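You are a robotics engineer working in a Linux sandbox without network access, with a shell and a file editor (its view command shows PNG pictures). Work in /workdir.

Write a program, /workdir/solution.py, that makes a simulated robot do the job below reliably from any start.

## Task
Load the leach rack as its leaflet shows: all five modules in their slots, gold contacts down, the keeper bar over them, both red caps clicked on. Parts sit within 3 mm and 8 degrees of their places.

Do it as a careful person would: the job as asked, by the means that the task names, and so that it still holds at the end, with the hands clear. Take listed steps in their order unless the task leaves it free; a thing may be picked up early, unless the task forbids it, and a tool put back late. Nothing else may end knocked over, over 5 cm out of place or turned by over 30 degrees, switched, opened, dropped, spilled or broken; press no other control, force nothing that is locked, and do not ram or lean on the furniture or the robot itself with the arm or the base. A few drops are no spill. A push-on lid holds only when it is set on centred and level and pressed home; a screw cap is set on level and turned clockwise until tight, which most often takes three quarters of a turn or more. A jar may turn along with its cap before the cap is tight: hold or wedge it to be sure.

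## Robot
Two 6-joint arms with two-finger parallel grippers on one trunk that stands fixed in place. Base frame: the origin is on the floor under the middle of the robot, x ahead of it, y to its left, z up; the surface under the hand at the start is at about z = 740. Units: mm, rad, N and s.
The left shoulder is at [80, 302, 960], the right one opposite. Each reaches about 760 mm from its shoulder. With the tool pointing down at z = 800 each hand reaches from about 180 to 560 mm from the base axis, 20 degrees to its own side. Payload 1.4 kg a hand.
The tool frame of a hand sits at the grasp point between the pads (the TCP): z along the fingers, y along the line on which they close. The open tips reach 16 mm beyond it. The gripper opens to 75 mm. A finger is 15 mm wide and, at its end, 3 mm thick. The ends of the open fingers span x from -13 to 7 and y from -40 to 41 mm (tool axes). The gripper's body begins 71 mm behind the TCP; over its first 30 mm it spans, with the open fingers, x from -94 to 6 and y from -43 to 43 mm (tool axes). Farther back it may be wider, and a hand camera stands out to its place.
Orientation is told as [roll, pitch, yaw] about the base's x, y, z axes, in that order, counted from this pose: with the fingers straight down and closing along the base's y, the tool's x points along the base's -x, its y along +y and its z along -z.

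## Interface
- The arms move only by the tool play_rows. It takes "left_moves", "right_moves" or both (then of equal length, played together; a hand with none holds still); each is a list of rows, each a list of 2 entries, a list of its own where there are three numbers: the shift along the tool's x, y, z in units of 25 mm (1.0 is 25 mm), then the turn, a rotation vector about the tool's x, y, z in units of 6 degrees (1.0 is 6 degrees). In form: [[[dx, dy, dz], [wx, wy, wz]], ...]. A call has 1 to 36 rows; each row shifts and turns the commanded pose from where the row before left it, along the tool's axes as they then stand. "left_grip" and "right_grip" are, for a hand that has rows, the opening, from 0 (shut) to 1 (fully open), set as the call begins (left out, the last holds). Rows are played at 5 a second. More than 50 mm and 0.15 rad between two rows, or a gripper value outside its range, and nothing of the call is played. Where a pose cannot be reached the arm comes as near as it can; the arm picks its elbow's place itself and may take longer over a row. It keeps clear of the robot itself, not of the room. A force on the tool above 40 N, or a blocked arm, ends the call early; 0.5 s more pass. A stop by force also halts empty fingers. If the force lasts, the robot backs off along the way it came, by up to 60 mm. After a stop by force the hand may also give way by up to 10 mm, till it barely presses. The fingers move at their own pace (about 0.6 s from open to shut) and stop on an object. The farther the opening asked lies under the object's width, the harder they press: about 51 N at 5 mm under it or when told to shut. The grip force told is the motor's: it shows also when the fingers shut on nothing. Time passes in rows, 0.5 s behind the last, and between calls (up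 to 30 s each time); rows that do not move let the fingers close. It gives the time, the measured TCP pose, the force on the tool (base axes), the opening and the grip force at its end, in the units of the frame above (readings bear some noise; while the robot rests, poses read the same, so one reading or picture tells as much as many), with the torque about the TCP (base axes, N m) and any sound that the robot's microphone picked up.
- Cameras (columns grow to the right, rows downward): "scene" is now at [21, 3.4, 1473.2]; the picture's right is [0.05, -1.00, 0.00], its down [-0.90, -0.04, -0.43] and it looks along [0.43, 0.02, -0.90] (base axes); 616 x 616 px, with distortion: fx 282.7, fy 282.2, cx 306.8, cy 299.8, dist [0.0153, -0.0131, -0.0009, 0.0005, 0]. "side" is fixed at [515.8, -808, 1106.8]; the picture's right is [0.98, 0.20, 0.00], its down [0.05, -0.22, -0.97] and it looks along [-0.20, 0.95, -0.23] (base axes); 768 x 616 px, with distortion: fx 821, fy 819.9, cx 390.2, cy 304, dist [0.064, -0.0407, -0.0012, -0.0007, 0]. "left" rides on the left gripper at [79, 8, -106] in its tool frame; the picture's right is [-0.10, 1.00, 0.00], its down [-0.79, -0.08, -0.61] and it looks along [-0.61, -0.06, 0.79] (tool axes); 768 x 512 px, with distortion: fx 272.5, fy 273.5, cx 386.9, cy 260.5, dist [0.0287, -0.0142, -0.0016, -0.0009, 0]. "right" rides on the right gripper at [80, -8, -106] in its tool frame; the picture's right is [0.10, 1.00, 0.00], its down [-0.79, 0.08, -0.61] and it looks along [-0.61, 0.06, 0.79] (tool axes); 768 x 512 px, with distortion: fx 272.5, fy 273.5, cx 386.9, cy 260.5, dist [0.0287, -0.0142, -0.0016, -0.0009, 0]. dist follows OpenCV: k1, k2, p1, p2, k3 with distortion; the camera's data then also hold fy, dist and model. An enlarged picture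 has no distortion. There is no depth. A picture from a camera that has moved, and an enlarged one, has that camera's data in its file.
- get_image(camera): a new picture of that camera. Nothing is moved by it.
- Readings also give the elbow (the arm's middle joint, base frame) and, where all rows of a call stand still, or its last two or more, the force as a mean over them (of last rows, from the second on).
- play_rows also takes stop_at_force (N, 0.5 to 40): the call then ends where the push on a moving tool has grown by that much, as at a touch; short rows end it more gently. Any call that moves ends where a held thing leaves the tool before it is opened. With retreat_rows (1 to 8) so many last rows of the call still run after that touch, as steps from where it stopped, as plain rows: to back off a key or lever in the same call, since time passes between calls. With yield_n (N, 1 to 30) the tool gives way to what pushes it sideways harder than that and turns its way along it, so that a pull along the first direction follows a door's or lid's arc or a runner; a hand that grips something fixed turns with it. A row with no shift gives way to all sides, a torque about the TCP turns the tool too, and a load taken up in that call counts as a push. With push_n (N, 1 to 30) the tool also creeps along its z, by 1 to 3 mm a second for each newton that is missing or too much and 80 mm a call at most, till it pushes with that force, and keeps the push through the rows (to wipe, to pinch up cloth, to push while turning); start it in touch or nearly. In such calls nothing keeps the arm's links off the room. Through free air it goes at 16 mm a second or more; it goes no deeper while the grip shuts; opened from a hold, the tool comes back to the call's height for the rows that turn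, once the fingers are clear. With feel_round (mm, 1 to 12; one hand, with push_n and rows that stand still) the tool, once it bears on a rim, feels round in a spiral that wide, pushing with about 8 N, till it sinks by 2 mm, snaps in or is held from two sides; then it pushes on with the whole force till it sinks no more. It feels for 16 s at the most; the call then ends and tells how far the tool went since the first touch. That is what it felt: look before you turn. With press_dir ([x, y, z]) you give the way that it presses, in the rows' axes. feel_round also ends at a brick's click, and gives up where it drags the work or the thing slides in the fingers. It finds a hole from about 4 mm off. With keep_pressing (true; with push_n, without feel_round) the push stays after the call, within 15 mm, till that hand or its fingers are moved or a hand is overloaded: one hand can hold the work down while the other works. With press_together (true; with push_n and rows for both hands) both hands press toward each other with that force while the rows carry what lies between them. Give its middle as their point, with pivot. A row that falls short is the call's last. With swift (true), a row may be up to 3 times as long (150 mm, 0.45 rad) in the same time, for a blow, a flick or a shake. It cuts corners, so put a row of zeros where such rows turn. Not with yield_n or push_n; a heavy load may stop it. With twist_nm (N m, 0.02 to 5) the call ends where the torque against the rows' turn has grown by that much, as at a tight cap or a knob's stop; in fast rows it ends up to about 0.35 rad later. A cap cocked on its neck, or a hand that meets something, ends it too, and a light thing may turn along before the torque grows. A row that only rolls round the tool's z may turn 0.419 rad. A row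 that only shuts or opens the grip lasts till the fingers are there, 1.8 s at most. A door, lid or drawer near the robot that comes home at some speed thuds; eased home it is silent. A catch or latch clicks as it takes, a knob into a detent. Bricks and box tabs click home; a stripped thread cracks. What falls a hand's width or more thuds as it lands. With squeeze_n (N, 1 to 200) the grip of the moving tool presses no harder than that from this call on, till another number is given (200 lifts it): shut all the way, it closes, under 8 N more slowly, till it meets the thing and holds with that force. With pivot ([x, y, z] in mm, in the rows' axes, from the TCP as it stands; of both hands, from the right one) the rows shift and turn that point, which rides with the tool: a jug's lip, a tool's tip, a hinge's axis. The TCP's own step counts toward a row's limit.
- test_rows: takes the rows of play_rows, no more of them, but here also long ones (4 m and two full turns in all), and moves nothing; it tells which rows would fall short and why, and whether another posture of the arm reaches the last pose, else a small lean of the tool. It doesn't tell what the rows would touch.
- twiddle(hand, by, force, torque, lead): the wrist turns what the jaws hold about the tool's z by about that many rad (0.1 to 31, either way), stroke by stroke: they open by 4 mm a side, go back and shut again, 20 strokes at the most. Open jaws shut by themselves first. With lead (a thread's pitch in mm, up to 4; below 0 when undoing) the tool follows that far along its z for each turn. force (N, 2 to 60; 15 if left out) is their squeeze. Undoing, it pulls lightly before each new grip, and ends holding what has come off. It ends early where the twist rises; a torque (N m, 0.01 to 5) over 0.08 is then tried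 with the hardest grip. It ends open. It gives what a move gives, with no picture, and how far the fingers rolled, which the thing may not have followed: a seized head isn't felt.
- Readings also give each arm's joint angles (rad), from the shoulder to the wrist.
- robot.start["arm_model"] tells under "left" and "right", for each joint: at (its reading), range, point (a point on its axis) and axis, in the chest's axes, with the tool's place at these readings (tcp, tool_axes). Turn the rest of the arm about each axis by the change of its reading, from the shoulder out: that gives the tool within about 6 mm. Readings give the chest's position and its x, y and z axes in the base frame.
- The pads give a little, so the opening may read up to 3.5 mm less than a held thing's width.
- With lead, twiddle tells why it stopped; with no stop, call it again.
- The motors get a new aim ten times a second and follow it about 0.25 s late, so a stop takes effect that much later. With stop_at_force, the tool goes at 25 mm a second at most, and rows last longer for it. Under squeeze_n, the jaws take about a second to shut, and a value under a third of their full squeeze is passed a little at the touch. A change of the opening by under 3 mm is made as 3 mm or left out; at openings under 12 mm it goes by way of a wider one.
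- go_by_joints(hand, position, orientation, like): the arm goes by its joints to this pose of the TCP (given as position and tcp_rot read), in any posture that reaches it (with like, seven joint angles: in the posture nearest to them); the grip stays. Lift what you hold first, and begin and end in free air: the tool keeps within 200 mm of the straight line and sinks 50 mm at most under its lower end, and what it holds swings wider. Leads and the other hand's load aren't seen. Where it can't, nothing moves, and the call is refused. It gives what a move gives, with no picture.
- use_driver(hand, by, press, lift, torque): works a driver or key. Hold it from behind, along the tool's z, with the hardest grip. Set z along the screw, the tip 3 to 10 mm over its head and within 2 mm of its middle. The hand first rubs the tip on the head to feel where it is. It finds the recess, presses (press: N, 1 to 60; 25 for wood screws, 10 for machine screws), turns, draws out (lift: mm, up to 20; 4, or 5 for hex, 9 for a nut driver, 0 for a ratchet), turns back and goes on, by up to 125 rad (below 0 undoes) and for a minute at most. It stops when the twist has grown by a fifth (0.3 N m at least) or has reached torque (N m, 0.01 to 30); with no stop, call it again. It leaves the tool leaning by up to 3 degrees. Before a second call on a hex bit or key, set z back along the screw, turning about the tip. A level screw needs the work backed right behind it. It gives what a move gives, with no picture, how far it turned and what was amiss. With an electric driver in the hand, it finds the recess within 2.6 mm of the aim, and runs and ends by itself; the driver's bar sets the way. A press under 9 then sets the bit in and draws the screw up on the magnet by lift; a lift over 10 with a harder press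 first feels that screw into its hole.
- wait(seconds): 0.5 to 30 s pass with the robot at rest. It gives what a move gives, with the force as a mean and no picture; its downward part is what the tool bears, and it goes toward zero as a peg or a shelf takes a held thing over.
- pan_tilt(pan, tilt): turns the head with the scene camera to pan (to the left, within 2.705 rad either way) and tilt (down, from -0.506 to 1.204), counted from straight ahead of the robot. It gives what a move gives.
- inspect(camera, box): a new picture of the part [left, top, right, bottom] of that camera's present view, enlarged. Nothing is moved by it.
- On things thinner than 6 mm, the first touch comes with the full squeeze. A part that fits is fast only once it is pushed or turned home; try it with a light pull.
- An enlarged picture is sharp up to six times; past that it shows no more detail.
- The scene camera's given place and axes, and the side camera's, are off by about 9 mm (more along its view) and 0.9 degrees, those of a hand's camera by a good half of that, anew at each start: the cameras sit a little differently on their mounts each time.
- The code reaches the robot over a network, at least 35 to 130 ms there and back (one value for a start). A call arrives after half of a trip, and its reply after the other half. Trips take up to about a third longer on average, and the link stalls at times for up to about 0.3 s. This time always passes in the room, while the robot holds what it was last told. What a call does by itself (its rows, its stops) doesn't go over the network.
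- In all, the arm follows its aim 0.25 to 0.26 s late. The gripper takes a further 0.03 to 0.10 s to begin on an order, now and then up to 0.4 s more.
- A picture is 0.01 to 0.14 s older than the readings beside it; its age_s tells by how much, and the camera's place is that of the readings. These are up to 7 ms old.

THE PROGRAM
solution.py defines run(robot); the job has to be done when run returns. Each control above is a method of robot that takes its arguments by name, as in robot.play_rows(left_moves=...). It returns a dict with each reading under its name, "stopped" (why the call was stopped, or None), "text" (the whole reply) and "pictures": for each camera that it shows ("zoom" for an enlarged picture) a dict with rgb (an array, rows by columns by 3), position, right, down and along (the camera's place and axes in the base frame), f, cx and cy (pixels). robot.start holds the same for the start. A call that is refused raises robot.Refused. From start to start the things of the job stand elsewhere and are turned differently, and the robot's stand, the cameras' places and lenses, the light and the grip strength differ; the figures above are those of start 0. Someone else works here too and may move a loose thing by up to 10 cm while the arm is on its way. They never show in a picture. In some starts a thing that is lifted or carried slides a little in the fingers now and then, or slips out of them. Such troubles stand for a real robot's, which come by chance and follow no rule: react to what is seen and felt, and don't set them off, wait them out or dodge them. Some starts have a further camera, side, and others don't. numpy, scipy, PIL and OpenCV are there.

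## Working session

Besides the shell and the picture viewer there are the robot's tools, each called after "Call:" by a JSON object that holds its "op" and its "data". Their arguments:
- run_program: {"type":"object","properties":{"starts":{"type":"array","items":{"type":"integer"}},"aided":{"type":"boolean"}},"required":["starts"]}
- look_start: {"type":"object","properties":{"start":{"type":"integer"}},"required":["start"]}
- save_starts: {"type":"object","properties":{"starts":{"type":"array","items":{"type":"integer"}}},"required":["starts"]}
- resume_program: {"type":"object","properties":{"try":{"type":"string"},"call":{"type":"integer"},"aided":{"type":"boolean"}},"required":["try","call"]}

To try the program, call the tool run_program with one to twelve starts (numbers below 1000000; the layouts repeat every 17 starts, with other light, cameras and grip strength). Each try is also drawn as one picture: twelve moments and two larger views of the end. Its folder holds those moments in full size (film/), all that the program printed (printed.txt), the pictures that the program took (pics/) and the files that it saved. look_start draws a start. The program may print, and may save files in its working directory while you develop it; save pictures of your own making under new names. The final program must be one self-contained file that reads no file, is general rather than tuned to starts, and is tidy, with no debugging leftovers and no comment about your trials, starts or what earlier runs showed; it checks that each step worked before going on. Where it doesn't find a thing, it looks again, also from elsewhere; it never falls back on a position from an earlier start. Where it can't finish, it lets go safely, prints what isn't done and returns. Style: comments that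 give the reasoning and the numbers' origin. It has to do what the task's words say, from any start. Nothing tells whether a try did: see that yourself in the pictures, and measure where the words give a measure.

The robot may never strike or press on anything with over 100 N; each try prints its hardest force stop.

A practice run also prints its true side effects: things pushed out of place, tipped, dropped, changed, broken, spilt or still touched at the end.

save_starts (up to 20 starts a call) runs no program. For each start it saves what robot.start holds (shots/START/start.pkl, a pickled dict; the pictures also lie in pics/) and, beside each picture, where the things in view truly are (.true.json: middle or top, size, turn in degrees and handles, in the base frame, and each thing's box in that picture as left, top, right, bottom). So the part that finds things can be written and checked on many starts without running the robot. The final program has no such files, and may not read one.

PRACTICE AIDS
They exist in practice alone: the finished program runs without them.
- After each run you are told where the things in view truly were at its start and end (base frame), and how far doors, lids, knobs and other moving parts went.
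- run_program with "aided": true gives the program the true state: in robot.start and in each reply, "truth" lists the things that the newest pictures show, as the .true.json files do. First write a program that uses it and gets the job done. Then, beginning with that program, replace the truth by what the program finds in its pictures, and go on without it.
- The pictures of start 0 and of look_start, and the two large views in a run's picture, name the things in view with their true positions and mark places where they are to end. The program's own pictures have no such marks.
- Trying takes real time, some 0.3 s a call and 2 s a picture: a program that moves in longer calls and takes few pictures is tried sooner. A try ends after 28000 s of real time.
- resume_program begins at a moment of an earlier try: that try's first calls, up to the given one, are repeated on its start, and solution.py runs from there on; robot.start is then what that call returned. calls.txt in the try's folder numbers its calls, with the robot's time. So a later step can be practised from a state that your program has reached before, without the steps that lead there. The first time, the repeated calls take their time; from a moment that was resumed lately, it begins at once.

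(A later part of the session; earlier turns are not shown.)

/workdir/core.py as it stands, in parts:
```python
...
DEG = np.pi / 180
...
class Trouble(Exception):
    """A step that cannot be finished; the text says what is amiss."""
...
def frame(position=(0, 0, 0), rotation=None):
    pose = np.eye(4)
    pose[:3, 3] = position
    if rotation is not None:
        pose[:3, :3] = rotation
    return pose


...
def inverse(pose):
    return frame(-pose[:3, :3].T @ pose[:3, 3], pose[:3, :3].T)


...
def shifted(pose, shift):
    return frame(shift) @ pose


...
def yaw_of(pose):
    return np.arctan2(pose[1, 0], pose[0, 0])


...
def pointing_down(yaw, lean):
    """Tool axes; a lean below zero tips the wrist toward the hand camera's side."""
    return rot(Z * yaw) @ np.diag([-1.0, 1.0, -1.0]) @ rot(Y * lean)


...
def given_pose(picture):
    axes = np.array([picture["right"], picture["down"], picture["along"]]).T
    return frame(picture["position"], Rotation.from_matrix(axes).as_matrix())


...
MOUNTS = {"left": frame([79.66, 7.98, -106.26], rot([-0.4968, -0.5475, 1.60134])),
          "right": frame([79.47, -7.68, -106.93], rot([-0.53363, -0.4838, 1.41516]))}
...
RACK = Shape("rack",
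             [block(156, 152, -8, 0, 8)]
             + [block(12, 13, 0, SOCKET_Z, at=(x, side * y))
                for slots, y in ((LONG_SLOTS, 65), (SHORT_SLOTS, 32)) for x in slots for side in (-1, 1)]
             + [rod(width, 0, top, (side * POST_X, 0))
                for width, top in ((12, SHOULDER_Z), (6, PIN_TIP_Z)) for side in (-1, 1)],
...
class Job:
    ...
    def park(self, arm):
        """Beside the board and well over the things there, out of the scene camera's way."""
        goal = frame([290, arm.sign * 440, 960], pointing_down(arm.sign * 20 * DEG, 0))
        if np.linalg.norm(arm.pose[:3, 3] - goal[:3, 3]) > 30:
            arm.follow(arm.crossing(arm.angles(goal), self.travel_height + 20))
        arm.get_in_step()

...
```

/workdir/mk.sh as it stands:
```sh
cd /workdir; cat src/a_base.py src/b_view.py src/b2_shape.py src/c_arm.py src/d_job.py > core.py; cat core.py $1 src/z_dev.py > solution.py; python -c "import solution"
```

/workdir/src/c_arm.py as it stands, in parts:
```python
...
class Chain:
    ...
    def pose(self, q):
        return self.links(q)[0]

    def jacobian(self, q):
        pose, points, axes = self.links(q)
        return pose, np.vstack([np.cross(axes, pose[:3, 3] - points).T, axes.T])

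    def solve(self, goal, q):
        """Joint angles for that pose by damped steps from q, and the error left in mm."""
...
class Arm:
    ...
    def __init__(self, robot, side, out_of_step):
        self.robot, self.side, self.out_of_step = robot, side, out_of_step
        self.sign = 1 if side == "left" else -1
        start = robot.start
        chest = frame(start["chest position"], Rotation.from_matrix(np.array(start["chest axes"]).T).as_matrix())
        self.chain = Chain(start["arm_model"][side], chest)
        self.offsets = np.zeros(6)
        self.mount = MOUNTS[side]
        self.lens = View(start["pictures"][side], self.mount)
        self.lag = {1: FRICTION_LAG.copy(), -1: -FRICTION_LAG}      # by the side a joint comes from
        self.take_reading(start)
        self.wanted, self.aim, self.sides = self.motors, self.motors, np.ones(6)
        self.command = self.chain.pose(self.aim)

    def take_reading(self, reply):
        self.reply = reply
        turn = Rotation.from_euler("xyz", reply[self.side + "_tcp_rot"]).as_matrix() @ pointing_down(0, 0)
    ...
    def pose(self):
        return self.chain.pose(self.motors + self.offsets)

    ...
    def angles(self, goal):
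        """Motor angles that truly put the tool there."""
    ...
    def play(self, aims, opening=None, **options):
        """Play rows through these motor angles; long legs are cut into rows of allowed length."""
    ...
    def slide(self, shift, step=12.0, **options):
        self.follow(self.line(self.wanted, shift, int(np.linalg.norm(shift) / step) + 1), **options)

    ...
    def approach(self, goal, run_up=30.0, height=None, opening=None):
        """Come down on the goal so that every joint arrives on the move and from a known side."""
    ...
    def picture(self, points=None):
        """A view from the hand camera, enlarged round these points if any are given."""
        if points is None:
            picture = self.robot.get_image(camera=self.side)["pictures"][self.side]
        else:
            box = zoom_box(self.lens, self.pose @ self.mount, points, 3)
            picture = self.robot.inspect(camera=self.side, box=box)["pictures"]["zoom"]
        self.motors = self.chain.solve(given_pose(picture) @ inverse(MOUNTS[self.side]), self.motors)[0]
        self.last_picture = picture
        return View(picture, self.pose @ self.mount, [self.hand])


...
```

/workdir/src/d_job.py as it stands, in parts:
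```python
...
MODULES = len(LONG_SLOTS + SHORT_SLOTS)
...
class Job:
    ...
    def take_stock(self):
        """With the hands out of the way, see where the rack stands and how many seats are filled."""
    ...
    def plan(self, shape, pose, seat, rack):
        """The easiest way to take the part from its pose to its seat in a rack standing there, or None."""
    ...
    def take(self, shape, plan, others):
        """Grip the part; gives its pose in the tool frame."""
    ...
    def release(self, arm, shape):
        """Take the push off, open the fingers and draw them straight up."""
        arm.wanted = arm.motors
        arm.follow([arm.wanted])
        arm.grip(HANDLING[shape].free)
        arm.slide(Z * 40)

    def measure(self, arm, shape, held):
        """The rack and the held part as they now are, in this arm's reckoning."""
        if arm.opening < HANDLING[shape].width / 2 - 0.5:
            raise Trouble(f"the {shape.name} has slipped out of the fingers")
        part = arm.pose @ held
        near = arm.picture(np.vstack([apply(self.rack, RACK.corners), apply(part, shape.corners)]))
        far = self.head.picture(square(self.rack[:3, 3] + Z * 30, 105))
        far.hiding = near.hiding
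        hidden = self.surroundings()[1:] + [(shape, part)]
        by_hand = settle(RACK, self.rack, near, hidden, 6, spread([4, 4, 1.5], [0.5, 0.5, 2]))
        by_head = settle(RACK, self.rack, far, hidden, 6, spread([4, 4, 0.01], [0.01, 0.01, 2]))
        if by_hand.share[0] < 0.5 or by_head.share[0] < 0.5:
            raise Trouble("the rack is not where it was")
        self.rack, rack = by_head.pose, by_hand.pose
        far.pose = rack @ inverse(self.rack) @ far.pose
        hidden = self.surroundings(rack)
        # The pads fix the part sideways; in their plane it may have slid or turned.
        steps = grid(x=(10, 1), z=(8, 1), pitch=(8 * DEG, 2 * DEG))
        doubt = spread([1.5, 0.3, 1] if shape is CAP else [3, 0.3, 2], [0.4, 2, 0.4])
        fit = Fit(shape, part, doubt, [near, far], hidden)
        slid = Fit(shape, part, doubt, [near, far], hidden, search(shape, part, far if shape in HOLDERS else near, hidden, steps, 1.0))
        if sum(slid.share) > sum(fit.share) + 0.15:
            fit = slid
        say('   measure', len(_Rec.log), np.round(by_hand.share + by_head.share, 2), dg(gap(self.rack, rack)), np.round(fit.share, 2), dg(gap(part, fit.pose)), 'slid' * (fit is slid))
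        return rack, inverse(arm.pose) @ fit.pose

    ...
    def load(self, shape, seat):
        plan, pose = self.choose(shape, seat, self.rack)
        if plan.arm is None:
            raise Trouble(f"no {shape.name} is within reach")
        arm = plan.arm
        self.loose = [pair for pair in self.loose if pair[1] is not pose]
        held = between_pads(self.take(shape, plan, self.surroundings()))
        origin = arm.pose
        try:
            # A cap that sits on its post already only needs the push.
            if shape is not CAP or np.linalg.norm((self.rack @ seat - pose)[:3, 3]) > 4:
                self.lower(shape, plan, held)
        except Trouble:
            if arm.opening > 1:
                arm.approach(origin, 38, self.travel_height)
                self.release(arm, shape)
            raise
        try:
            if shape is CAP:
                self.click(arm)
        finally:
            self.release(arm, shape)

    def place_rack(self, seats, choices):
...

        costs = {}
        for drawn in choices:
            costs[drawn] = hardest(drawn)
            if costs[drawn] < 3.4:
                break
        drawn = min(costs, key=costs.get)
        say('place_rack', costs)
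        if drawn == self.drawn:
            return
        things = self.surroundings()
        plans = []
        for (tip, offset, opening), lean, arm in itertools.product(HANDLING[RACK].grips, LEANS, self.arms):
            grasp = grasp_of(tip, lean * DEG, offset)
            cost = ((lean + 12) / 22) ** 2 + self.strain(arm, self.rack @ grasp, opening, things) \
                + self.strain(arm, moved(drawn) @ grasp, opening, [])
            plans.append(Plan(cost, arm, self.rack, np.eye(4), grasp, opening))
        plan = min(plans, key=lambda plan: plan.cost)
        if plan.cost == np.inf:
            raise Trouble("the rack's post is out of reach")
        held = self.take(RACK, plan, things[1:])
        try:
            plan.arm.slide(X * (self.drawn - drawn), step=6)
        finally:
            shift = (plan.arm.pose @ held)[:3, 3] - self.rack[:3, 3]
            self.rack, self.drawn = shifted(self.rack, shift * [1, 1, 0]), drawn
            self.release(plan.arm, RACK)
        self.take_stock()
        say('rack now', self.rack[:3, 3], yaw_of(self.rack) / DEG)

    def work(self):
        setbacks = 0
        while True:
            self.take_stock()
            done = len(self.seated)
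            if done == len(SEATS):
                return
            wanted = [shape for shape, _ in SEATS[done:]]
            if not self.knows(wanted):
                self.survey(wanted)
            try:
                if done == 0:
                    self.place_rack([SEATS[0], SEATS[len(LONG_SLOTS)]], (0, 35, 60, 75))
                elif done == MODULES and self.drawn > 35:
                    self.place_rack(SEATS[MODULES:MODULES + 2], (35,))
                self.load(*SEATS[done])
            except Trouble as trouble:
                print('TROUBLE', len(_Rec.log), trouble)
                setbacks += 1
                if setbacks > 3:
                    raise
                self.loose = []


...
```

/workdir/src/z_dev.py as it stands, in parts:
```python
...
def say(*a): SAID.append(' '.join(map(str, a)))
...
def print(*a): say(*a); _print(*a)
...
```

```bash
cd /workdir && python - <<'E'
import re
p='src/c_arm.py';s=open(p).read()
s=s.replace("""        self.command = self.chain.pose(self.aim)

    def take_reading""","""        self.command = self.chain.pose(self.aim)
        self.given_mount = inverse(self.command) @ given_pose(start["pictures"][side])

    def take_reading""")
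s=s.replace("""        self.motors = self.chain.solve(given_pose(picture) @ inverse(MOUNTS[self.side]), self.motors)[0]
""","""        # The arm may have crept since the last reading; the camera's given pose is the later one.
        self.motors = self.chain.solve(given_pose(picture) @ inverse(self.given_mount), self.motors)[0]
""")
open(p,'w').write(s)
p='src/d_job.py';s=open(p).read()
s=s.replace("""        held = self.take(RACK, plan, things[1:])
        try:
            plan.arm.slide(X * (self.drawn - drawn), step=6)
        finally:
            shift = (plan.arm.pose @ held)[:3, 3] - self.rack[:3, 3]
            self.rack, self.drawn = shifted(self.rack, shift * [1, 1, 0]), drawn
            self.release(plan.arm, RACK)
        self.take_stock()
        say('rack now', self.rack[:3, 3], yaw_of(self.rack) / DEG)
""","""        arm = plan.arm
        self.take(RACK, plan, things[1:])
        start, shift = arm.pose[:3, 3], X * (self.drawn - drawn)
        try:
            # The soft joints give by 10 to 30 mm before the rack follows, so the rest is asked for again.
            for _ in range(4):
                rest = (start + shift - arm.pose[:3, 3]) * [1, 1, 0]
                if np.linalg.norm(rest) < 3:
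                    break
                arm.slide(rest, step=6)
        finally:
            shift = (arm.pose[:3, 3] - start) * [1, 1, 0]
            self.rack, self.drawn = shifted(self.rack, shift), self.drawn - shift[0]
            self.release(arm, RACK)
        self.take_stock()
        say('rack now', self.rack[:3, 3], yaw_of(self.rack) / DEG, self.drawn)
""")
s=s.replace("""        if drawn == self.drawn:
            return
""","""        if abs(drawn - self.drawn) < 6:
            return
""")
s=s.replace("elif done == MODULES and self.drawn > 35:","elif done == MODULES and self.drawn > 41:")
s=s.replace("""        if by_hand.share[0] < 0.5 or by_head.share[0] < 0.5:
            raise Trouble("the rack is not where it was")
        self.rack, rack = by_head.pose, by_hand.pose
        far.pose = rack @ inverse(self.rack) @ far.pose
""","""        if by_hand.share[0] < 0.5:
            raise Trouble("the rack is not where it was")
        if by_head.share[0] > 0.7:      # the arm may hide the rack from the scene camera
            self.rack = by_head.pose
        rack = by_hand.pose
        far.pose = rack @ inverse(self.rack) @ far.pose
""")
open(p,'w').write(s)
E
sh mk.sh
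```

```text
(no output)
```

Call:
{"op": "run_program", "data": {"starts": [13,1,2,5,7,9,10,12]}}

```text
start 13: the program ran to its end; ended at 397 s after 229 calls; force stops 0; side effects: none; picture: runs/018_start13/film.png
truly, at the start (base frame, mm): scrap module middle [390.0, 105.0, 764.0], turned 0.0 degrees; laptop scrap module middle [430.0, -160.0, 763.0], turned 0.0 degrees; scrap module middle [390.0, 150.0, 764.0], turned 0.0 degrees; laptop scrap module middle [430.0, -205.0, 763.0], turned 0.0 degrees; scrap module middle [390.0, 195.0, 764.0], turned 0.0 degrees; keeper bar middle [420.0, -262.0, 762.0], turned -90.0 degrees; post cap middle [286.0, -151.0, 756.0], turned -66.0 degrees; post cap middle [237.0, -111.0, 748.0], turned 97.0 degrees; rack kit board middle [390.0, -30.0, 749.0], turned -90.0 degrees; leach rack middle [420.0, -30.0, 776.0], turned -90.0 degrees; leach rack leaflet middle [661.0, -13.0, 873.0], turned -89.0 degrees; blue scrub top middle [420.0, 435.0, 758.0], its own corners (two of the hem, then the upper outer ends) [[337.0, 631.0, 742.0], [204.0, 280.0, 741.0], [513.0, 214.0, 741.0], [481.0, 713.0, 747.0]], the middle of its top edge [535.0, 435.0, 752.0], 38% lying open; folded scrub top middle [409.0, -474.0, 769.0], turned -89.0 degrees; folded scrub top middle [426.0, -469.0, 749.0], turned -91.0 degrees
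truly, at the end (base frame, mm): scrap module middle [464.0, -31.0, 771.0], turned 90.0 degrees; laptop scrap module middle [442.0, -31.0, 771.0], turned 90.0 degrees; scrap module middle [420.0, -31.0, 771.0], turned -90.0 degrees; laptop scrap module middle [398.0, -31.0, 771.0], turned 90.0 degrees; scrap module middle [376.0, -30.0, 771.0], turned -90.0 degrees; keeper bar middle [420.0, -31.0, 801.0], turned -90.0 degrees; post cap middle [488.0, -30.0, 804.0], turned -136.0 degrees; post cap middle [352.0, -30.0, 804.0], turned 112.0 degrees; folded scrub top middle [409.0, -474.0, 769.0], turned -89.0 degrees; folded scrub top middle [426.0, -469.0, 749.0], turned -91.0 degrees; blue scrub top middle [420.0, 435.0, 758.0], its own corners (two of the hem, then the upper outer ends) [[337.0, 631.0, 742.0], [204.0, 280.0, 741.0], [512.0, 213.0, 740.0], [481.0, 713.0, 747.0]], the middle of its top edge [535.0, 435.0, 752.0], 38% lying open
TROUBLE 106 the short module is not where it was
DONE

start 1: the program ran to its end; ended at 570 s after 321 calls; force stops 0; side effects: none; picture: runs/018_start1/film.png
truly, at the start (base frame, mm): scrap module middle [490.0, 55.0, 764.0], turned 0.0 degrees; laptop scrap module middle [530.0, -210.0, 763.0], turned 0.0 degrees; scrap module middle [490.0, 100.0, 764.0], turned 0.0 degrees; laptop scrap module middle [530.0, -255.0, 763.0], turned 0.0 degrees; scrap module middle [490.0, 145.0, 764.0], turned 0.0 degrees; keeper bar middle [343.0, -215.0, 760.0], turned 23.0 degrees; post cap middle [643.0, -287.0, 748.0], turned -87.0 degrees; post cap middle [445.0, -289.0, 756.0], turned -164.0 degrees; rack kit board middle [490.0, -80.0, 749.0], turned -90.0 degrees; leach rack middle [520.0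, -80.0, 776.0], turned -90.0 degrees; blue scrub top middle [520.0, 385.0, 758.0], its own corners (two of the hem, then the upper outer ends) [[437.0, 581.0, 742.0], [304.0, 230.0, 741.0], [613.0, 164.0, 741.0], [581.0, 663.0, 747.0]], the middle of its top edge [635.0, 385.0, 752.0], 38% lying open; folded scrub top middle [509.0, -524.0, 769.0], turned -89.0 degrees; folded scrub top middle [526.0, -519.0, 749.0], turned -91.0 degrees
truly, at the end (base frame, mm): scrap module middle [564.0, -80.0, 771.0], turned 90.0 degrees; laptop scrap module middle [499.0, -80.0, 771.0], turned 90.0 degrees; scrap module middle [520.0, -80.0, 771.0], turned 90.0 degrees; laptop scrap module middle [542.0, -81.0, 771.0], turned 90.0 degrees; scrap module middle [476.0, -80.0, 771.0], turned -90.0 degrees; keeper bar middle [520.0, -81.0, 801.0], turned -90.0 degrees; post cap middle [679.0, -340.0, 748.0], turned -126.0 degrees; post cap middle [588.0, -80.0, 804.0], turned 148.0 degrees; folded scrub top middle [526.0, -519.0, 749.0], turned -91.0 degrees; folded scrub top middle [509.0, -524.0, 769.0], turned -89.0 degrees; leach rack middle [520.0, -80.0, 776.0], turned -90.0 degrees; leach rack leaflet middle [790.0, -56.0, 873.0], turned -103.0 degrees; rack kit board middle [490.0, -80.0, 749.0], turned -90.0 degrees; blue scrub top middle [520.0, 385.0, 758.0], its own corners (two of the hem, then the upper outer ends) [[437.0, 581.0, 742.0], [304.0, 230.0, 741.0], [612.0, 163.0, 740.0], [581.0, 663.0, 747.0]], the middle of its top edge [635.0, 385.0, 752.0], 38% lying open
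TROUBLE 133 the long module does not go into its place
TROUBLE 282 the cap is not where it was
TROUBLE 312 the cap is not where it was
TROUBLE 321 the cap is not where it was
^^^
  File "solution.py", line 1142, in load
    held = between_pads(self.take(shape, plan, self.surroundings()))
                        ~~~~~~~~~^^^^^^^^^^^^^^^^^^^^^^^^^^^^^^^^^^
  File "solution.py", line 1062, in take
    raise Trouble(f"the {shape.name} is not where it was")
<run_path>.Trouble: the cap is not where it was

start 2: the program ran to its end; ended at 388 s after 225 calls; force stops 0; side effects: none; picture: runs/018_start2/film.png
truly, at the start (base frame, mm): scrap module middle [440.0, 105.0, 764.0], turned 0.0 degrees; laptop scrap module middle [480.0, -160.0, 763.0], turned 0.0 degrees; scrap module middle [440.0, 150.0, 764.0], turned 0.0 degrees; laptop scrap module middle [480.0, -205.0, 763.0], turned 0.0 degrees; scrap module middle [440.0, 195.0, 764.0], turned 0.0 degrees; keeper bar middle [470.0, -262.0, 762.0], turned -90.0 degrees; post cap middle [355.0, 33.0, 757.0], turned 178.0 degrees; post cap middle [321.0, -119.0, 756.0], turned 122.0 degrees; rack kit board middle [440.0, -30.0, 749.0], turned -90.0 degrees; leach rack middle [470.0, -30.0, 776.0], turned -90.0 degrees; blue scrub top middle [470.0, 435.0, 758.0], its own corners (two of the hem, then the upper outer ends) [[387.0, 631.0, 742.0], [254.0, 280.0, 741.0], [563.0, 214.0, 741.0], [531.0, 713.0, 747.0]], the middle of its top edge [585.0, 435.0, 752.0], 38% lying open
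truly, at the end (base frame, mm): scrap module middle [514.0, -31.0, 771.0], turned 90.0 degrees; laptop scrap module middle [492.0, -30.0, 771.0], turned 90.0 degrees; scrap module middle [470.0, -31.0, 771.0], turned -90.0 degrees; laptop scrap module middle [448.0, -31.0, 771.0], turned 90.0 degrees; scrap module middle [426.0, -31.0, 771.0], turned -90.0 degrees; keeper bar middle [471.0, -30.0, 801.0], turned -90.0 degrees; post cap middle [538.0, -30.0, 804.0], turned -153.0 degrees; post cap middle [402.0, -30.0, 804.0], turned 32.0 degrees; folded scrub top middle [459.0, -474.0, 769.0], turned -89.0 degrees; folded scrub top middle [476.0, -469.0, 749.0], turned -91.0 degrees; blue scrub top middle [470.0, 435.0, 758.0], its own corners (two of the hem, then the upper outer ends) [[387.0, 631.0, 742.0], [254.0, 280.0, 741.0], [562.0, 213.0, 740.0], [531.0, 713.0, 747.0]], the middle of its top edge [585.0, 435.0, 752.0], 38% lying open
DONE

start 5: the program ran to its end; ended at 519 s after 344 calls; force stops 0; side effects: none; picture: runs/018_start5/film.png
truly, at the start (base frame, mm): scrap module middle [490.0, 55.0, 764.0], turned 0.0 degrees; laptop scrap module middle [530.0, -210.0, 763.0], turned 0.0 degrees; scrap module middle [490.0, 100.0, 764.0], turned 0.0 degrees; laptop scrap module middle [530.0, -255.0, 763.0], turned 0.0 degrees; scrap module middle [490.0, 145.0, 764.0], turned 0.0 degrees; keeper bar middle [520.0, -312.0, 762.0], turned -90.0 degrees; post cap middle [361.0, -302.0, 756.0], turned -145.0 degrees; post cap middle [414.0, -37.0, 757.0], turned 154.0 degrees; rack kit board middle [490.0, -80.0, 749.0], turned -90.0 degrees; leach rack middle [520.0, -80.0, 776.0], turned -90.0 degrees; blue scrub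 top middle [520.0, 385.0, 758.0], its own corners (two of the hem, then the upper outer ends) [[437.0, 581.0, 742.0], [304.0, 230.0, 741.0], [613.0, 164.0, 741.0], [581.0, 663.0, 747.0]], the middle of its top edge [635.0, 386.0, 752.0], 38% lying open
truly, at the end (base frame, mm): scrap module middle [564.0, -80.0, 771.0], turned 90.0 degrees; laptop scrap module middle [498.0, -80.0, 771.0], turned 90.0 degrees; scrap module middle [521.0, -80.0, 771.0], turned 90.0 degrees; laptop scrap module middle [543.0, -80.0, 771.0], turned 90.0 degrees; scrap module middle [477.0, -81.0, 771.0], turned -90.0 degrees; keeper bar middle [521.0, -80.0, 801.0], turned -90.0 degrees; post cap middle [452.0, -80.0, 804.0], turned -160.0 degrees; post cap middle [588.0, -80.0, 804.0], turned -144.0 degrees; folded scrub top middle [509.0, -524.0, 769.0], turned -89.0 degrees; blue scrub top middle [520.0, 385.0, 758.0], its own corners (two of the hem, then the upper outer ends) [[437.0, 581.0, 742.0], [304.0, 230.0, 741.0], [612.0, 164.0, 740.0], [581.0, 663.0, 747.0]], the middle of its top edge [635.0, 386.0, 752.0], 38% lying open; folded scrub top middle [526.0, -519.0, 749.0], turned -91.0 degrees
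TROUBLE 251 the keeper bar does not go into its place
DONE

start 7: the program ran to its end; ended at 367 s after 258 calls; force stops 0; side effects: none; picture: runs/018_start7/film.png
truly, at the start (base frame, mm): scrap module middle [390.0, 55.0, 764.0], turned 0.0 degrees; laptop scrap module middle [430.0, -210.0, 763.0], turned 0.0 degrees; scrap module middle [390.0, 100.0, 764.0], turned 0.0 degrees; laptop scrap module middle [430.0, -255.0, 763.0], turned 0.0 degrees; scrap module middle [390.0, 145.0, 764.0], turned 0.0 degrees; keeper bar middle [420.0, -312.0, 762.0], turned -90.0 degrees; post cap middle [512.0, 20.0, 757.0], turned 178.0 degrees; post cap middle [305.0, 2.0, 757.0], turned 110.0 degrees; rack kit board middle [390.0, -80.0, 749.0], turned -90.0 degrees; blue scrub top middle [420.0, 385.0, 758.0], its own corners (two of the hem, then the upper outer ends) [[337.0, 581.0, 742.0], [204.0, 230.0, 741.0], [513.0, 164.0, 741.0], [481.0, 663.0, 747.0]], the middle of its top edge [535.0, 385.0, 752.0], 38% lying open; leach rack middle [420.0, -80.0, 776.0], turned -90.0 degrees; leach rack leaflet middle [641.0, -70.0, 873.0], turned -89.0 degrees; green scrub top middle [667.0, 404.0, 757.0], its own corners (two of the hem, then the upper outer ends) [[889.0, 212.0, 742.0], [825.0, 588.0, 742.0], [562.0, 677.0, 747.0], [575.0, 200.0, 744.0]], the middle of its top edge [552.0, 414.0, 742.0], 37% lying open
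truly, at the end (base frame, mm): scrap module middle [464.0, -80.0, 771.0], turned 90.0 degrees; laptop scrap module middle [442.0, -80.0, 771.0], turned 90.0 degrees; scrap module middle [420.0, -80.0, 771.0], turned 90.0 degrees; laptop scrap module middle [398.0, -80.0, 771.0], turned 90.0 degrees; scrap module middle [376.0, -80.0, 771.0], turned -90.0 degrees; keeper bar middle [421.0, -80.0, 801.0], turned -90.0 degrees; post cap middle [352.0, -80.0, 804.0], turned 175.0 degrees; post cap middle [488.0, -80.0, 804.0], turned 48.0 degrees; blue scrub top middle [420.0, 385.0, 758.0], its own corners (two of the hem, then the upper outer ends) [[337.0, 581.0, 742.0], [204.0, 230.0, 741.0], [512.0, 164.0, 740.0], [481.0, 663.0, 747.0]], the middle of its top edge [535.0, 385.0, 752.0], 38% lying open; folded scrub top middle [409.0, -524.0, 769.0], turned -89.0 degrees; folded scrub top middle [426.0, -519.0, 749.0], turned -91.0 degrees; green scrub top middle [667.0, 404.0, 757.0], its own corners (two of the hem, then the upper outer ends) [[889.0, 212.0, 742.0], [825.0, 588.0, 742.0], [562.0, 677.0, 747.0], [575.0, 200.0, 744.0]], the middle of its top edge [552.0, 414.0, 742.0], 37% lying open; rack kit board middle [390.0, -80.0, 749.0], turned -90.0 degrees; leach rack middle [420.0, -80.0, 776.0], turned -90.0 degrees
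TROUBLE 222 no keeper bar is within reach
TROUBLE 234 no keeper bar is within reach
TROUBLE 246 no keeper bar is within reach
TROUBLE 258 no keeper bar is within reach
~~~~^^^^^^^^^^^^^
  File "solution.py", line 1237, in run
    job.work()
    ~~~~~~~~^^
  File "solution.py", line 1221, in work
    self.load(*SEATS[done])
    ~~~~~~~~~^^^^^^^^^^^^^^
  File "solution.py", line 1139, in load
    raise Trouble(f"no {shape.name} is within reach")
<run_path>.Trouble: no keeper bar is within reach

start 9: the program ran to its end; ended at 367 s after 212 calls; force stops 0; side effects: none; picture: runs/018_start9/film.png
truly, at the start (base frame, mm): scrap module middle [440.0, 155.0, 764.0], turned 0.0 degrees; laptop scrap module middle [480.0, -110.0, 763.0], turned 0.0 degrees; scrap module middle [440.0, 200.0, 764.0], turned 0.0 degrees; laptop scrap module middle [480.0, -155.0, 763.0], turned 0.0 degrees; scrap module middle [440.0, 245.0, 764.0], turned 0.0 degrees; keeper bar middle [470.0, -212.0, 762.0], turned -90.0 degrees; post cap middle [346.0, 58.0, 757.0], turned 60.0 degrees; post cap middle [359.0, 8.0, 756.0], turned -62.0 degrees; folded scrub top middle [459.0, -424.0, 769.0], turned -89.0 degrees; folded scrub top middle [476.0, -419.0, 749.0], turned -91.0 degrees; blue scrub top middle [470.0, 485.0, 758.0], its own corners (two of the hem, then the upper outer ends) [[387.0, 681.0, 742.0], [254.0, 330.0, 741.0], [563.0, 264.0, 741.0], [531.0, 763.0, 747.0]], the middle of its top edge [585.0, 486.0, 752.0], 38% lying open; rack kit board middle [440.0, 20.0, 749.0], turned -90.0 degrees; leach rack middle [470.0, 20.0, 776.0], turned -90.0 degrees
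truly, at the end (base frame, mm): scrap module middle [514.0, 20.0, 772.0], turned -90.0 degrees; laptop scrap module middle [492.0, 21.0, 772.0], turned 90.0 degrees; scrap module middle [470.0, 20.0, 772.0], turned -90.0 degrees; laptop scrap module middle [448.0, 20.0, 772.0], turned 90.0 degrees; scrap module middle [426.0, 20.0, 772.0], turned -90.0 degrees; keeper bar middle [470.0, 20.0, 802.0], turned -90.0 degrees; post cap middle [402.0, 20.0, 804.0], turned 27.0 degrees; post cap middle [538.0, 20.0, 804.0], turned -124.0 degrees; folded scrub top middle [459.0, -424.0, 769.0], turned -89.0 degrees; blue scrub top middle [470.0, 485.0, 758.0], its own corners (two of the hem, then the upper outer ends) [[387.0, 681.0, 742.0], [254.0, 330.0, 741.0], [562.0, 264.0, 740.0], [531.0, 763.0, 747.0]], the middle of its top edge [585.0, 486.0, 752.0], 38% lying open; folded scrub top middle [476.0, -419.0, 749.0], turned -91.0 degrees
DONE

start 10: the program ran to its end; ended at 383 s after 234 calls; force stops 0; side effects: none; picture: runs/018_start10/film.png
truly, at the start (base frame, mm): scrap module middle [440.0, 105.0, 764.0], turned 0.0 degrees; laptop scrap module middle [480.0, -160.0, 763.0], turned 0.0 degrees; scrap module middle [440.0, 150.0, 764.0], turned 0.0 degrees; laptop scrap module middle [480.0, -205.0, 763.0], turned 0.0 degrees; scrap module middle [440.0, 195.0, 764.0], turned 0.0 degrees; keeper bar middle [492.0, -263.0, 762.0], turned 99.0 degrees; post cap middle [354.0, -85.0, 756.0], turned -126.0 degrees; post cap middle [362.0, -148.0, 756.0], turned -117.0 degrees; folded scrub top middle [459.0, -474.0, 769.0], turned -89.0 degrees; folded scrub top middle [476.0, -469.0, 749.0], turned -91.0 degrees; blue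 scrub top middle [470.0, 435.0, 758.0], its own corners (two of the hem, then the upper outer ends) [[387.0, 631.0, 742.0], [254.0, 280.0, 741.0], [563.0, 214.0, 741.0], [531.0, 713.0, 747.0]], the middle of its top edge [585.0, 435.0, 752.0], 38% lying open; rack kit board middle [440.0, -30.0, 749.0], turned -90.0 degrees; leach rack middle [470.0, -30.0, 776.0], turned -90.0 degrees; leach rack leaflet middle [698.0, 7.0, 873.0], turned -92.0 degrees
truly, at the end (base frame, mm): scrap module middle [514.0, -30.0, 772.0], turned 90.0 degrees; laptop scrap module middle [492.0, -30.0, 772.0], turned 90.0 degrees; scrap module middle [470.0, -30.0, 772.0], turned -90.0 degrees; laptop scrap module middle [448.0, -30.0, 772.0], turned 90.0 degrees; scrap module middle [426.0, -30.0, 772.0], turned -90.0 degrees; keeper bar middle [470.0, -31.0, 802.0], turned 90.0 degrees; post cap middle [538.0, -30.0, 804.0], turned -66.0 degrees; post cap middle [402.0, -30.0, 804.0], turned -47.0 degrees; folded scrub top middle [459.0, -474.0, 769.0], turned -89.0 degrees; blue scrub top middle [470.0, 435.0, 758.0], its own corners (two of the hem, then the upper outer ends) [[387.0, 631.0, 742.0], [254.0, 280.0, 741.0], [562.0, 214.0, 740.0], [531.0, 713.0, 747.0]], the middle of its top edge [585.0, 435.0, 752.0], 38% lying open; folded scrub top middle [476.0, -469.0, 749.0], turned -91.0 degrees
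DONE

start 12: the program ran to its end; ended at 406 s after 244 calls; force stops 0; side effects: none; picture: runs/018_start12/film.png
truly, at the start (base frame, mm): scrap module middle [440.0, 205.0, 764.0], turned 0.0 degrees; laptop scrap module middle [480.0, -60.0, 763.0], turned 0.0 degrees; scrap module middle [440.0, 250.0, 764.0], turned 0.0 degrees; laptop scrap module middle [480.0, -105.0, 763.0], turned 0.0 degrees; scrap module middle [440.0, 295.0, 764.0], turned 0.0 degrees; keeper bar middle [306.0, -59.0, 762.0], turned 175.0 degrees; post cap middle [558.0, -102.0, 756.0], turned 65.0 degrees; post cap middle [525.0, -153.0, 756.0], turned 80.0 degrees; folded scrub top middle [459.0, -374.0, 769.0], turned -89.0 degrees; folded scrub top middle [476.0, -369.0, 749.0], turned -91.0 degrees; rack kit board middle [440.0, 70.0, 749.0], turned -90.0 degrees; leach rack middle [470.0, 70.0, 776.0], turned -90.0 degrees; blue scrub top middle [470.0, 535.0, 758.0], its own corners (two of the hem, then the upper outer ends) [[387.0, 731.0, 742.0], [254.0, 380.0, 741.0], [562.0, 314.0, 741.0], [531.0, 813.0, 747.0]], the middle of its top edge [585.0, 536.0, 752.0], 38% lying open
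truly, at the end (base frame, mm): scrap module middle [514.0, 69.0, 772.0], turned -90.0 degrees; laptop scrap module middle [492.0, 70.0, 772.0], turned -90.0 degrees; scrap module middle [470.0, 70.0, 772.0], turned -90.0 degrees; laptop scrap module middle [448.0, 70.0, 772.0], turned 90.0 degrees; scrap module middle [426.0, 71.0, 772.0], turned -90.0 degrees; keeper bar middle [470.0, 70.0, 802.0], turned -90.0 degrees; post cap middle [402.0, 70.0, 804.0], turned 72.0 degrees; post cap middle [538.0, 70.0, 804.0], turned 59.0 degrees; folded scrub top middle [459.0, -374.0, 769.0], turned -89.0 degrees; folded scrub top middle [476.0, -369.0, 749.0], turned -91.0 degrees; blue scrub top middle [470.0, 535.0, 758.0], its own corners (two of the hem, then the upper outer ends) [[387.0, 731.0, 742.0], [254.0, 380.0, 741.0], [562.0, 314.0, 740.0], [531.0, 813.0, 747.0]], the middle of its top edge [585.0, 536.0, 752.0], 38% lying open
DONE
```

```bash
cd /workdir && grep "check" runs/018_start7/said.txt | tail -8; echo; grep -B4 -A3 "TROUBLE" runs/018_start13/said.txt | cut -c1-220; echo; grep -B14 -A22 "TROUBLE 133" runs/018_start1/said.txt | cut -c1-150|grep -v measure; echo;  grep -B14 -A16 "TROUBLE" runs/018_start5/said.txt | cut -c1-150
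```

```text
  check 101 long module [ 0.1 -0.1 -0.1  0.1 -0.   1.1] [1.]
  check 131 short module [ 0.3 -0.1  0.5  0.3  0.   0.1] [0.98]
  check 150 short module [-0.1 -0.1  0.4 -0.1 -0.   0.5] [0.98]
  check 169 keeper bar [ 0.  -0.3  2.   0.  -0.3  0. ] [1.]
  check 189 cap [-0.  -0.   0.3 -0.  -0.   0.3] [0.96]
  check 223 keeper bar [-0.4 -0.6  2.8 -0.4 -0.5  0.6] [0.88]
  check 235 keeper bar [-0.4 -0.6  2.8 -0.4 -0.5  0.6] [0.88]
  check 247 keeper bar [-0.4 -0.5  2.7 -0.4 -0.5  0.7] [0.89]

  check 102 long module [-0.   0.  -0.1 -0.  -0.   0.2] [1.]
short module right 0.69 [ 438. -167.  747.] lean 12 [-2.7  0.  32.6] 28 yaws -2 90
   take 104 60 [1.0 1.1 59.5 -0.0 0.1 -0.2] [0.95] [-0.4 -0.5 -0.0 0.1 -0.0 0.2]
   take 106 0 [-0.3 -0.4 -1.1 -0.0 -0.1 0.0] [0.95 0.4 ] [-0.5 -0.5 0.2 0.0 -0.0 0.2]
TROUBLE 106 the short module is not where it was
  check 108 short module [-0.  -0.2  3.9 -0.  -0.2  4. ] [0.41]
survey [('keeper bar', array([ 424., -269.,  747.])), ('short module', array([ 437., -212.,  747.])), ('cap', array([ 245., -113.,  739.])), ('cap', array([ 293., -155.,  747.])), ('short module', array([ 438., -167.,  7
short module right 0.69 [ 438. -167.  747.] lean 12 [-2.7  0.  32.6] 28 yaws -1 90

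  hover [-1.  -1.  -0.6 -1.  -0.8 -1.2]
  down [0.3 -1.2 14.4 -0.1 -0.2 0.0] [4.4, 1.2, 8.7]
  hover [ 2.5 -2.2 -1.5  2.5 -3.2 -2.7]
  hover [-1.3  0.2 -0.5 -1.3  0.9  0.1]
  down [-0.5 -1.8 14.7 -0.7 -0.6 0.1] [-2.7, -0.2, 8.7]
  hover [ 2.  -0.3 -1.9  2.  -0.  -2.3]
  hover [ 0.7 -1.2  0.   0.7 -1.6 -0.3]
TROUBLE 133 the long module does not go into its place
  check 135 long module [ 0.  0. -0.  0. -0.  0.] [0.]
survey [('keeper bar', array([ 347., -219.,  739.])), ('cap', array([ 443., -292.,  747.])), ('cap', array([ 639., -291.,  739.])), ('short module', a
long module right 2.59 [503. 102. 747.] lean 32 [-47.8   0.   32.9] 28 yaws 0 90
   take 140 60 [-0.2 -5.0 54.7 0.2 0.5 -0.2] [0.72] [1.2 2.3 0.2 -0.0 0.0 0.1]
   take 142 0 [2.0 1.4 2.0 0.3 -0.3 -0.3] [0.64 0.85] [1.2 1.8 0.5 -0.1 0.0 0.2]
   take 144 0 [-0.8 -0.6 0.7 -0.2 0.2 0.4] [0.74 0.67] [3.2 2.3 0.7 0.3 -0.0 0.0]
  hover [ 2.9  1.5  4.5  2.8 -0.6  0.3]
  hover [-15.8  -1.4   1.2 -15.8  -0.1  -0.2]
  hover [-0.2  0.3  2.3 -0.3 -0.5  7.8]
  hover [ 1.7  2.  -1.4  1.7  1.6 -2.1]
  hover [2.3 0.6 0.5 2.3 0.9 1.6]
  hover [ 0.3 -1.6  1.7  0.3 -2.1  0.9]
  hover [ 1.1 -0.7 -1.8  1.1 -0.  -1.8]
  down [3.3 -0.1 -6.2 0.1 -5.9 0.1] [1.1, 0.7, 2.9]

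   measure 229 [0.96 1.  ] [-0.8 1.1 0.3 0.1 0.0 -0.0] [0.96 0.75] [0.9 -0.1 0.4 0.0 -2.0 -0.1] 
  hover [-0.8 -1.1 -2.5 -0.8 -1.9 -2.3]
   measure 232 [0.97 1.  ] [-0.8 0.8 0.5 0.2 0.0 0.0] [0.96 1.  ] [1.0 -0.2 0.2 0.0 -1.9 -0.1] 
  hover [-1.3 -0.4 -1.1 -1.3  0.4 -1.2]
   measure 235 [0.96 1.  ] [-0.7 0.6 0.5 0.2 0.0 -0.0] [0.97 0.33] [1.1 -0.2 -0.0 0.1 -2.1 0.2] 
  hover [-0.4 -1.3 -2.3 -0.4 -0.3 -2.4]
   measure 238 [0.97 1.  ] [-0.9 0.9 0.3 0.2 0.0 0.0] [0.98 0.67] [0.9 0.1 0.2 0.0 -2.1 -0.1] slid
  hover [-2.  -0.4 -0.2 -2.  -1.  -1.1]
   measure 241 [0.96 1.  ] [-1.1 1.1 0.6 0.2 -0.0 0.0] [0.9 0.5] [0.6 -0.0 -0.3 0.0 -1.4 -0.1] 
  hover [-0.9  1.2 -0.4 -0.9  1.  -3. ]
   measure 244 [0.96 0.99] [-0.7 0.9 0.4 0.2 0.0 -0.0] [0.96 0.67] [0.9 0.1 0.4 -0.0 -2.1 -0.1] 
  hover [-0.2  2.3  1.  -0.2  2.1  2.5]
   measure 247 [0.97 0.99] [-1.0 0.9 0.5 0.2 0.0 0.0] [0.89 1.  ] [0.6 0.1 -0.4 -0.0 -1.3 -0.1] 
  hover [ 1.3 -2.  -0.4  1.3 -1.9 -2. ]
TROUBLE 251 the keeper bar does not go into its place
  check 253 keeper bar [ 0.  -0.   0.1  0.  -0.   0.1] [0.03]
survey [('keeper bar', array([ 520., -313.,  748.])), ('cap', array([ 360., -303.,  748.])), ('cap', array([409., -38., 748.]))]
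keeper bar right 0.77 [ 520. -313.  748.] lean 22 [-5.3  0.  29. ] 38 yaws 1 0
   take 258 60 [2.7 0.1 61.6 0.5 -0.6 -0.2] [0.93] [-2.2 -3.7 -0.5 -0.2 0.6 0.2]
   take 260 0 [2.5 -0.6 0.2 -0.5 -0.4 0.2] [0.93 0.69] [-2.6 -3.5 -0.1 0.4 0.6 0.1]
   take 262 0 [1.3 -1.0 -0.7 0.1 -0.1 0.1] [0.93 0.76] [-2.7 -3.5 -0.0 0.6 0.6 0.1]
   measure 266 [0.99 0.99] [-0.6 0.7 0.5 0.2 0.0 -0.0] [0.91 1.  ] [0.6 -0.2 -1.5 0.0 -0.6 0.1] 
  hover [ 0.5 -0.3 -1.4  0.4 -0.2  0.1]
   measure 269 [0.94 1.  ] [-0.7 0.9 0.4 0.2 0.0 -0.0] [0.96 0.92] [1.0 -0.2 -0.1 0.0 -2.1 -0.0] 
  hover [-0.4  2.3 -1.9 -0.5  1.9  1.9]
   measure 272 [0.94 0.99] [-0.8 0.9 0.6 0.2 0.0 0.0] [0.97 0.83] [0.9 -0.1 0.3 0.0 -2.2 -0.1] 
  hover [ 1.6  0.  -0.5  1.6  0.1 -0.7]
   measure 275 [0.95 0.99] [-0.7 0.9 0.5 0.2 -0.0 -0.0] [0.97 0.83] [1.1 -0.1 0.2 0.0 -2.2 -0.1] 
  hover [-0.   1.1 -1.7 -0.   1.1 -2.1]
   measure 278 [0.96 1.  ] [-0.7 0.8 0.4 0.2 -0.0 0.0] [0.93 1.  ] [1.0 -0.2 -1.9 0.0 -0.4 0.1] slid
  hover [-0.5 -1.1 -1.1 -0.5 -0.5 -5.3]
```

```bash
cd /workdir && cat > st.py <<'E'
import glob,re,sys,numpy as np,collections
np.set_printoptions(suppress=True,precision=2,linewidth=170)
def nums(s): return np.array([float(x) for x in re.findall(r'-?\d+\.?\d*',s)])
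H=collections.defaultdict(list);DN=collections.defaultdict(list);NH=collections.defaultdict(list)
for f in sorted(sum([glob.glob(f'runs/{int(a):03d}_*/said.txt') for a in sys.argv[1:]],[])):
    if '017_start13' in f: continue
    name=None;k=0
    for l in open(f):
        m=re.match(r'(long module|short module|keeper bar|cap|rack) (left|right) ([\d.]+)',l)
        if m:
            if name and k: NH[name].append(k)
            name=m[1];cost=float(m[3]);k=0
        if l.startswith('  hover'):
            h=nums(l);k+=1
            if k>2: H[name].append(h)
        if l.startswith('  down'): DN[name].append((h,nums(l),f[5:-9],cost))
    if name and k: NH[name].append(k)
for n in H:
    h=np.array(H[n]);print(n,len(h),'mean',h.mean(0),'mad-sd',1.48*np.median(np.abs(h-np.median(h,0)),0),'hovers',np.bincount(NH[n]))
    ok=[d for d in DN[n] if d[1][2]<4];print('  downs',len(DN[n]),'ok',len(ok),'max |off| ok',np.abs([d[0] for d in ok]).max(0) if ok else '')
    for d in DN[n]:
        if d[1][2]>=4: print('   miss',d[0],d[1],d[2],d[3])
E
python st.py 17 18
```

```text
long module 98 mean [ 0.16 -0.25 -0.07  0.16 -0.22 -0.18] mad-sd [1.33 1.18 1.11 1.33 1.33 1.33] hovers [ 0  0 12  5  9  3  3  3  2  0  1  1  1]
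  downs 47 ok 39 max |off| ok [1.1 1.2 2.1 1.1 1.1 1.9]
   miss [0.  0.3 1.1 0.  0.9 1.7] [ 0.9  1.1 13.8  0.2 -0.8  0.3  3.8 -3.8  8.8] 017_start16 0.95
   miss [ 0.6  0.1  0.1  0.6 -0.2 -0.7] [ 0.9  0.2 12.7  0.  -0.6 -0.1  0.   0.9  5.3] 017_start3 1.58
   miss [-0.5  0.3 -0.2 -0.5  0.6 -0.1] [-0.1 -1.2 14.4  0.  -0.2 -0.   3.8  0.1  8. ] 018_start1 2.46
   miss [ 0.2 -1.  -1.7  0.2 -0.5 -1.9] [ 2.8 -1.6 13.9 -0.2  0.3  0.1  2.7  0.8  8.9] 018_start1 2.46
   miss [-1.  -1.  -0.6 -1.  -0.8 -1.2] [ 0.3 -1.2 14.4 -0.1 -0.2  0.   4.4  1.2  8.7] 018_start1 2.46
   miss [-1.3  0.2 -0.5 -1.3  0.9  0.1] [-0.5 -1.8 14.7 -0.7 -0.6  0.1 -2.7 -0.2  8.7] 018_start1 2.46
   miss [ 0.  -1.  -0.1  0.  -0.8 -0.6] [-0.3 -1.2 12.4 -0.   0.2 -0.1  3.4 -1.3  7.5] 018_start12 1.14
   miss [0.1 0.2 1.3 0.1 1.  1.7] [ 1.7  1.4 14.8  0.1 -1.1  0.4  0.1 -0.3  5.2] 018_start9 1.63
short module 38 mean [-0.06  0.34 -0.33 -0.06  0.36 -0.43] mad-sd [0.67 1.18 1.18 0.67 1.18 1.33] hovers [0 0 9 6 6 4 0 0 0 0 1]
  downs 26 ok 26 max |off| ok [0.9 1.  2.  0.9 1.  1.7]
cap 15 mean [-0.17 -0.23 -0.05 -0.17 -0.23 -0.05] mad-sd [0.74 0.74 0.74 0.74 0.74 0.74] hovers [ 0  1 16  5  2  2]
  downs 24 ok 23 max |off| ok [0.9 1.  1.6 0.9 1.  1.6]
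   miss [-0.  -0.2 -0.4 -0.  -0.2 -0.4] [-0.1 -0.1  5.7 -0.3 -0.5 -0.2  0.3 -0.8  3.8] 018_start9 2.01
keeper bar 32 mean [-0.25 -0.25 -0.81 -0.28 -0.11 -0.93] mad-sd [0.81 0.74 1.11 0.74 1.04 1.92] hovers [0 0 5 4 2 0 0 0 1 0 1 0 1]
  downs 13 ok 12 max |off| ok [1.  0.8 2.2 1.  0.8 2.1]
   miss [ 0.5 -0.1 -1.1  0.5 -0.6 -0.9] [ 0.7  0.1  6.6  0.2  0.2 -0.3  2.8  4.3  5.3] 018_start9 1.0
```

```bash
cd /workdir && cat > e_nudge.py <<'E'

def run(robot):
    job = Job(robot)
    rng = np.random.default_rng(1)
    arm = job.arms[1]
    job.park(job.arms[0])
    for pos, yaw, lean in (([560, -110, 830], 90, -32), ([450, -40, 830], 90, -12), ([560, -80, 850], 0, -32)):
        for rep in range(3):
            goal = frame(np.array(pos) + rng.normal(size=3) * 2, pointing_down(yaw * DEG, lean * DEG))
            arm.approach(goal, opening=0)
            goal = shifted(goal, rng.normal(size=3) * 1.0)
            end = arm.angles(goal)
            say('goal', pos, rep, end.round(2))
            for k in range(7):
                err = goal[:3, 3] - arm.pose[:3, 3]
                J = arm.chain.jacobian(arm.motors)[1]
                dq = np.linalg.solve(J[:3, :3], err)
                say('  err', err.round(1), 'dq', (dq * 1000).round(1), 'm-aim', ((arm.motors - arm.aim) * 1000).round().astype(int))
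                if k == 6: break
                aim = arm.aim.copy()
                for j in range(3):
                    if abs(dq[j]) * np.linalg.norm(J[:3, j]) < 0.3: continue
                    side = -np.sign(dq[j])
                    if side == arm.sides[j]: aim[j] += dq[j]
                    else:
                        aim[j] = arm.motors[j] + dq[j] - 0.7 * arm.lag[int(side)][j]; arm.sides[j] = side
                arm.play([aim])
            arm.wanted = arm.motors
E
sh mk.sh e_nudge.py
```

```text
(no output)
```

Call:
{"op": "run_program", "data": {"starts": [1]}}

```text
start 1: the program ran to its end; ended at 75 s after 64 calls; force stops 0; side effects: none; picture: runs/019_start1/film.png
truly, at the start (base frame, mm): scrap module middle [490.0, 55.0, 764.0], turned 0.0 degrees; laptop scrap module middle [530.0, -210.0, 763.0], turned 0.0 degrees; scrap module middle [490.0, 100.0, 764.0], turned 0.0 degrees; laptop scrap module middle [530.0, -255.0, 763.0], turned 0.0 degrees; scrap module middle [490.0, 145.0, 764.0], turned 0.0 degrees; keeper bar middle [343.0, -215.0, 760.0], turned 23.0 degrees; post cap middle [643.0, -287.0, 748.0], turned -87.0 degrees; post cap middle [445.0, -289.0, 756.0], turned -164.0 degrees; rack kit board middle [490.0, -80.0, 749.0], turned -90.0 degrees; leach rack middle [520.0, -80.0, 776.0], turned -90.0 degrees; blue scrub top middle [520.0, 385.0, 758.0], its own corners (two of the hem, then the upper outer ends) [[437.0, 581.0, 742.0], [304.0, 230.0, 741.0], [613.0, 164.0, 741.0], [581.0, 663.0, 747.0]], the middle of its top edge [635.0, 385.0, 752.0], 38% lying open; folded scrub top middle [509.0, -524.0, 769.0], turned -89.0 degrees; folded scrub top middle [526.0, -519.0, 749.0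], turned -91.0 degrees
truly, at the end (base frame, mm): scrap module middle [490.0, 55.0, 764.0], turned 0.0 degrees; laptop scrap module middle [530.0, -210.0, 763.0], turned 0.0 degrees; scrap module middle [490.0, 100.0, 764.0], turned 0.0 degrees; laptop scrap module middle [530.0, -255.0, 763.0], turned 0.0 degrees; scrap module middle [490.0, 145.0, 764.0], turned 0.0 degrees; keeper bar middle [343.0, -215.0, 760.0], turned 23.0 degrees; post cap middle [643.0, -287.0, 748.0], turned -87.0 degrees; post cap middle [445.0, -289.0, 756.0], turned -164.0 degrees; leach rack middle [520.0, -80.0, 776.0], turned -90.0 degrees; rack kit board middle [490.0, -80.0, 749.0], turned -90.0 degrees; leach rack leaflet middle [790.0, -56.0, 873.0], turned -103.0 degrees; blue scrub top middle [520.0, 385.0, 758.0], its own corners (two of the hem, then the upper outer ends) [[437.0, 581.0, 742.0], [304.0, 230.0, 741.0], [613.0, 164.0, 741.0], [581.0, 663.0, 747.0]], the middle of its top edge [635.0, 385.0, 752.0], 38% lying open; folded scrub top middle [526.0, -519.0, 749.0], turned -91.0 degrees
```

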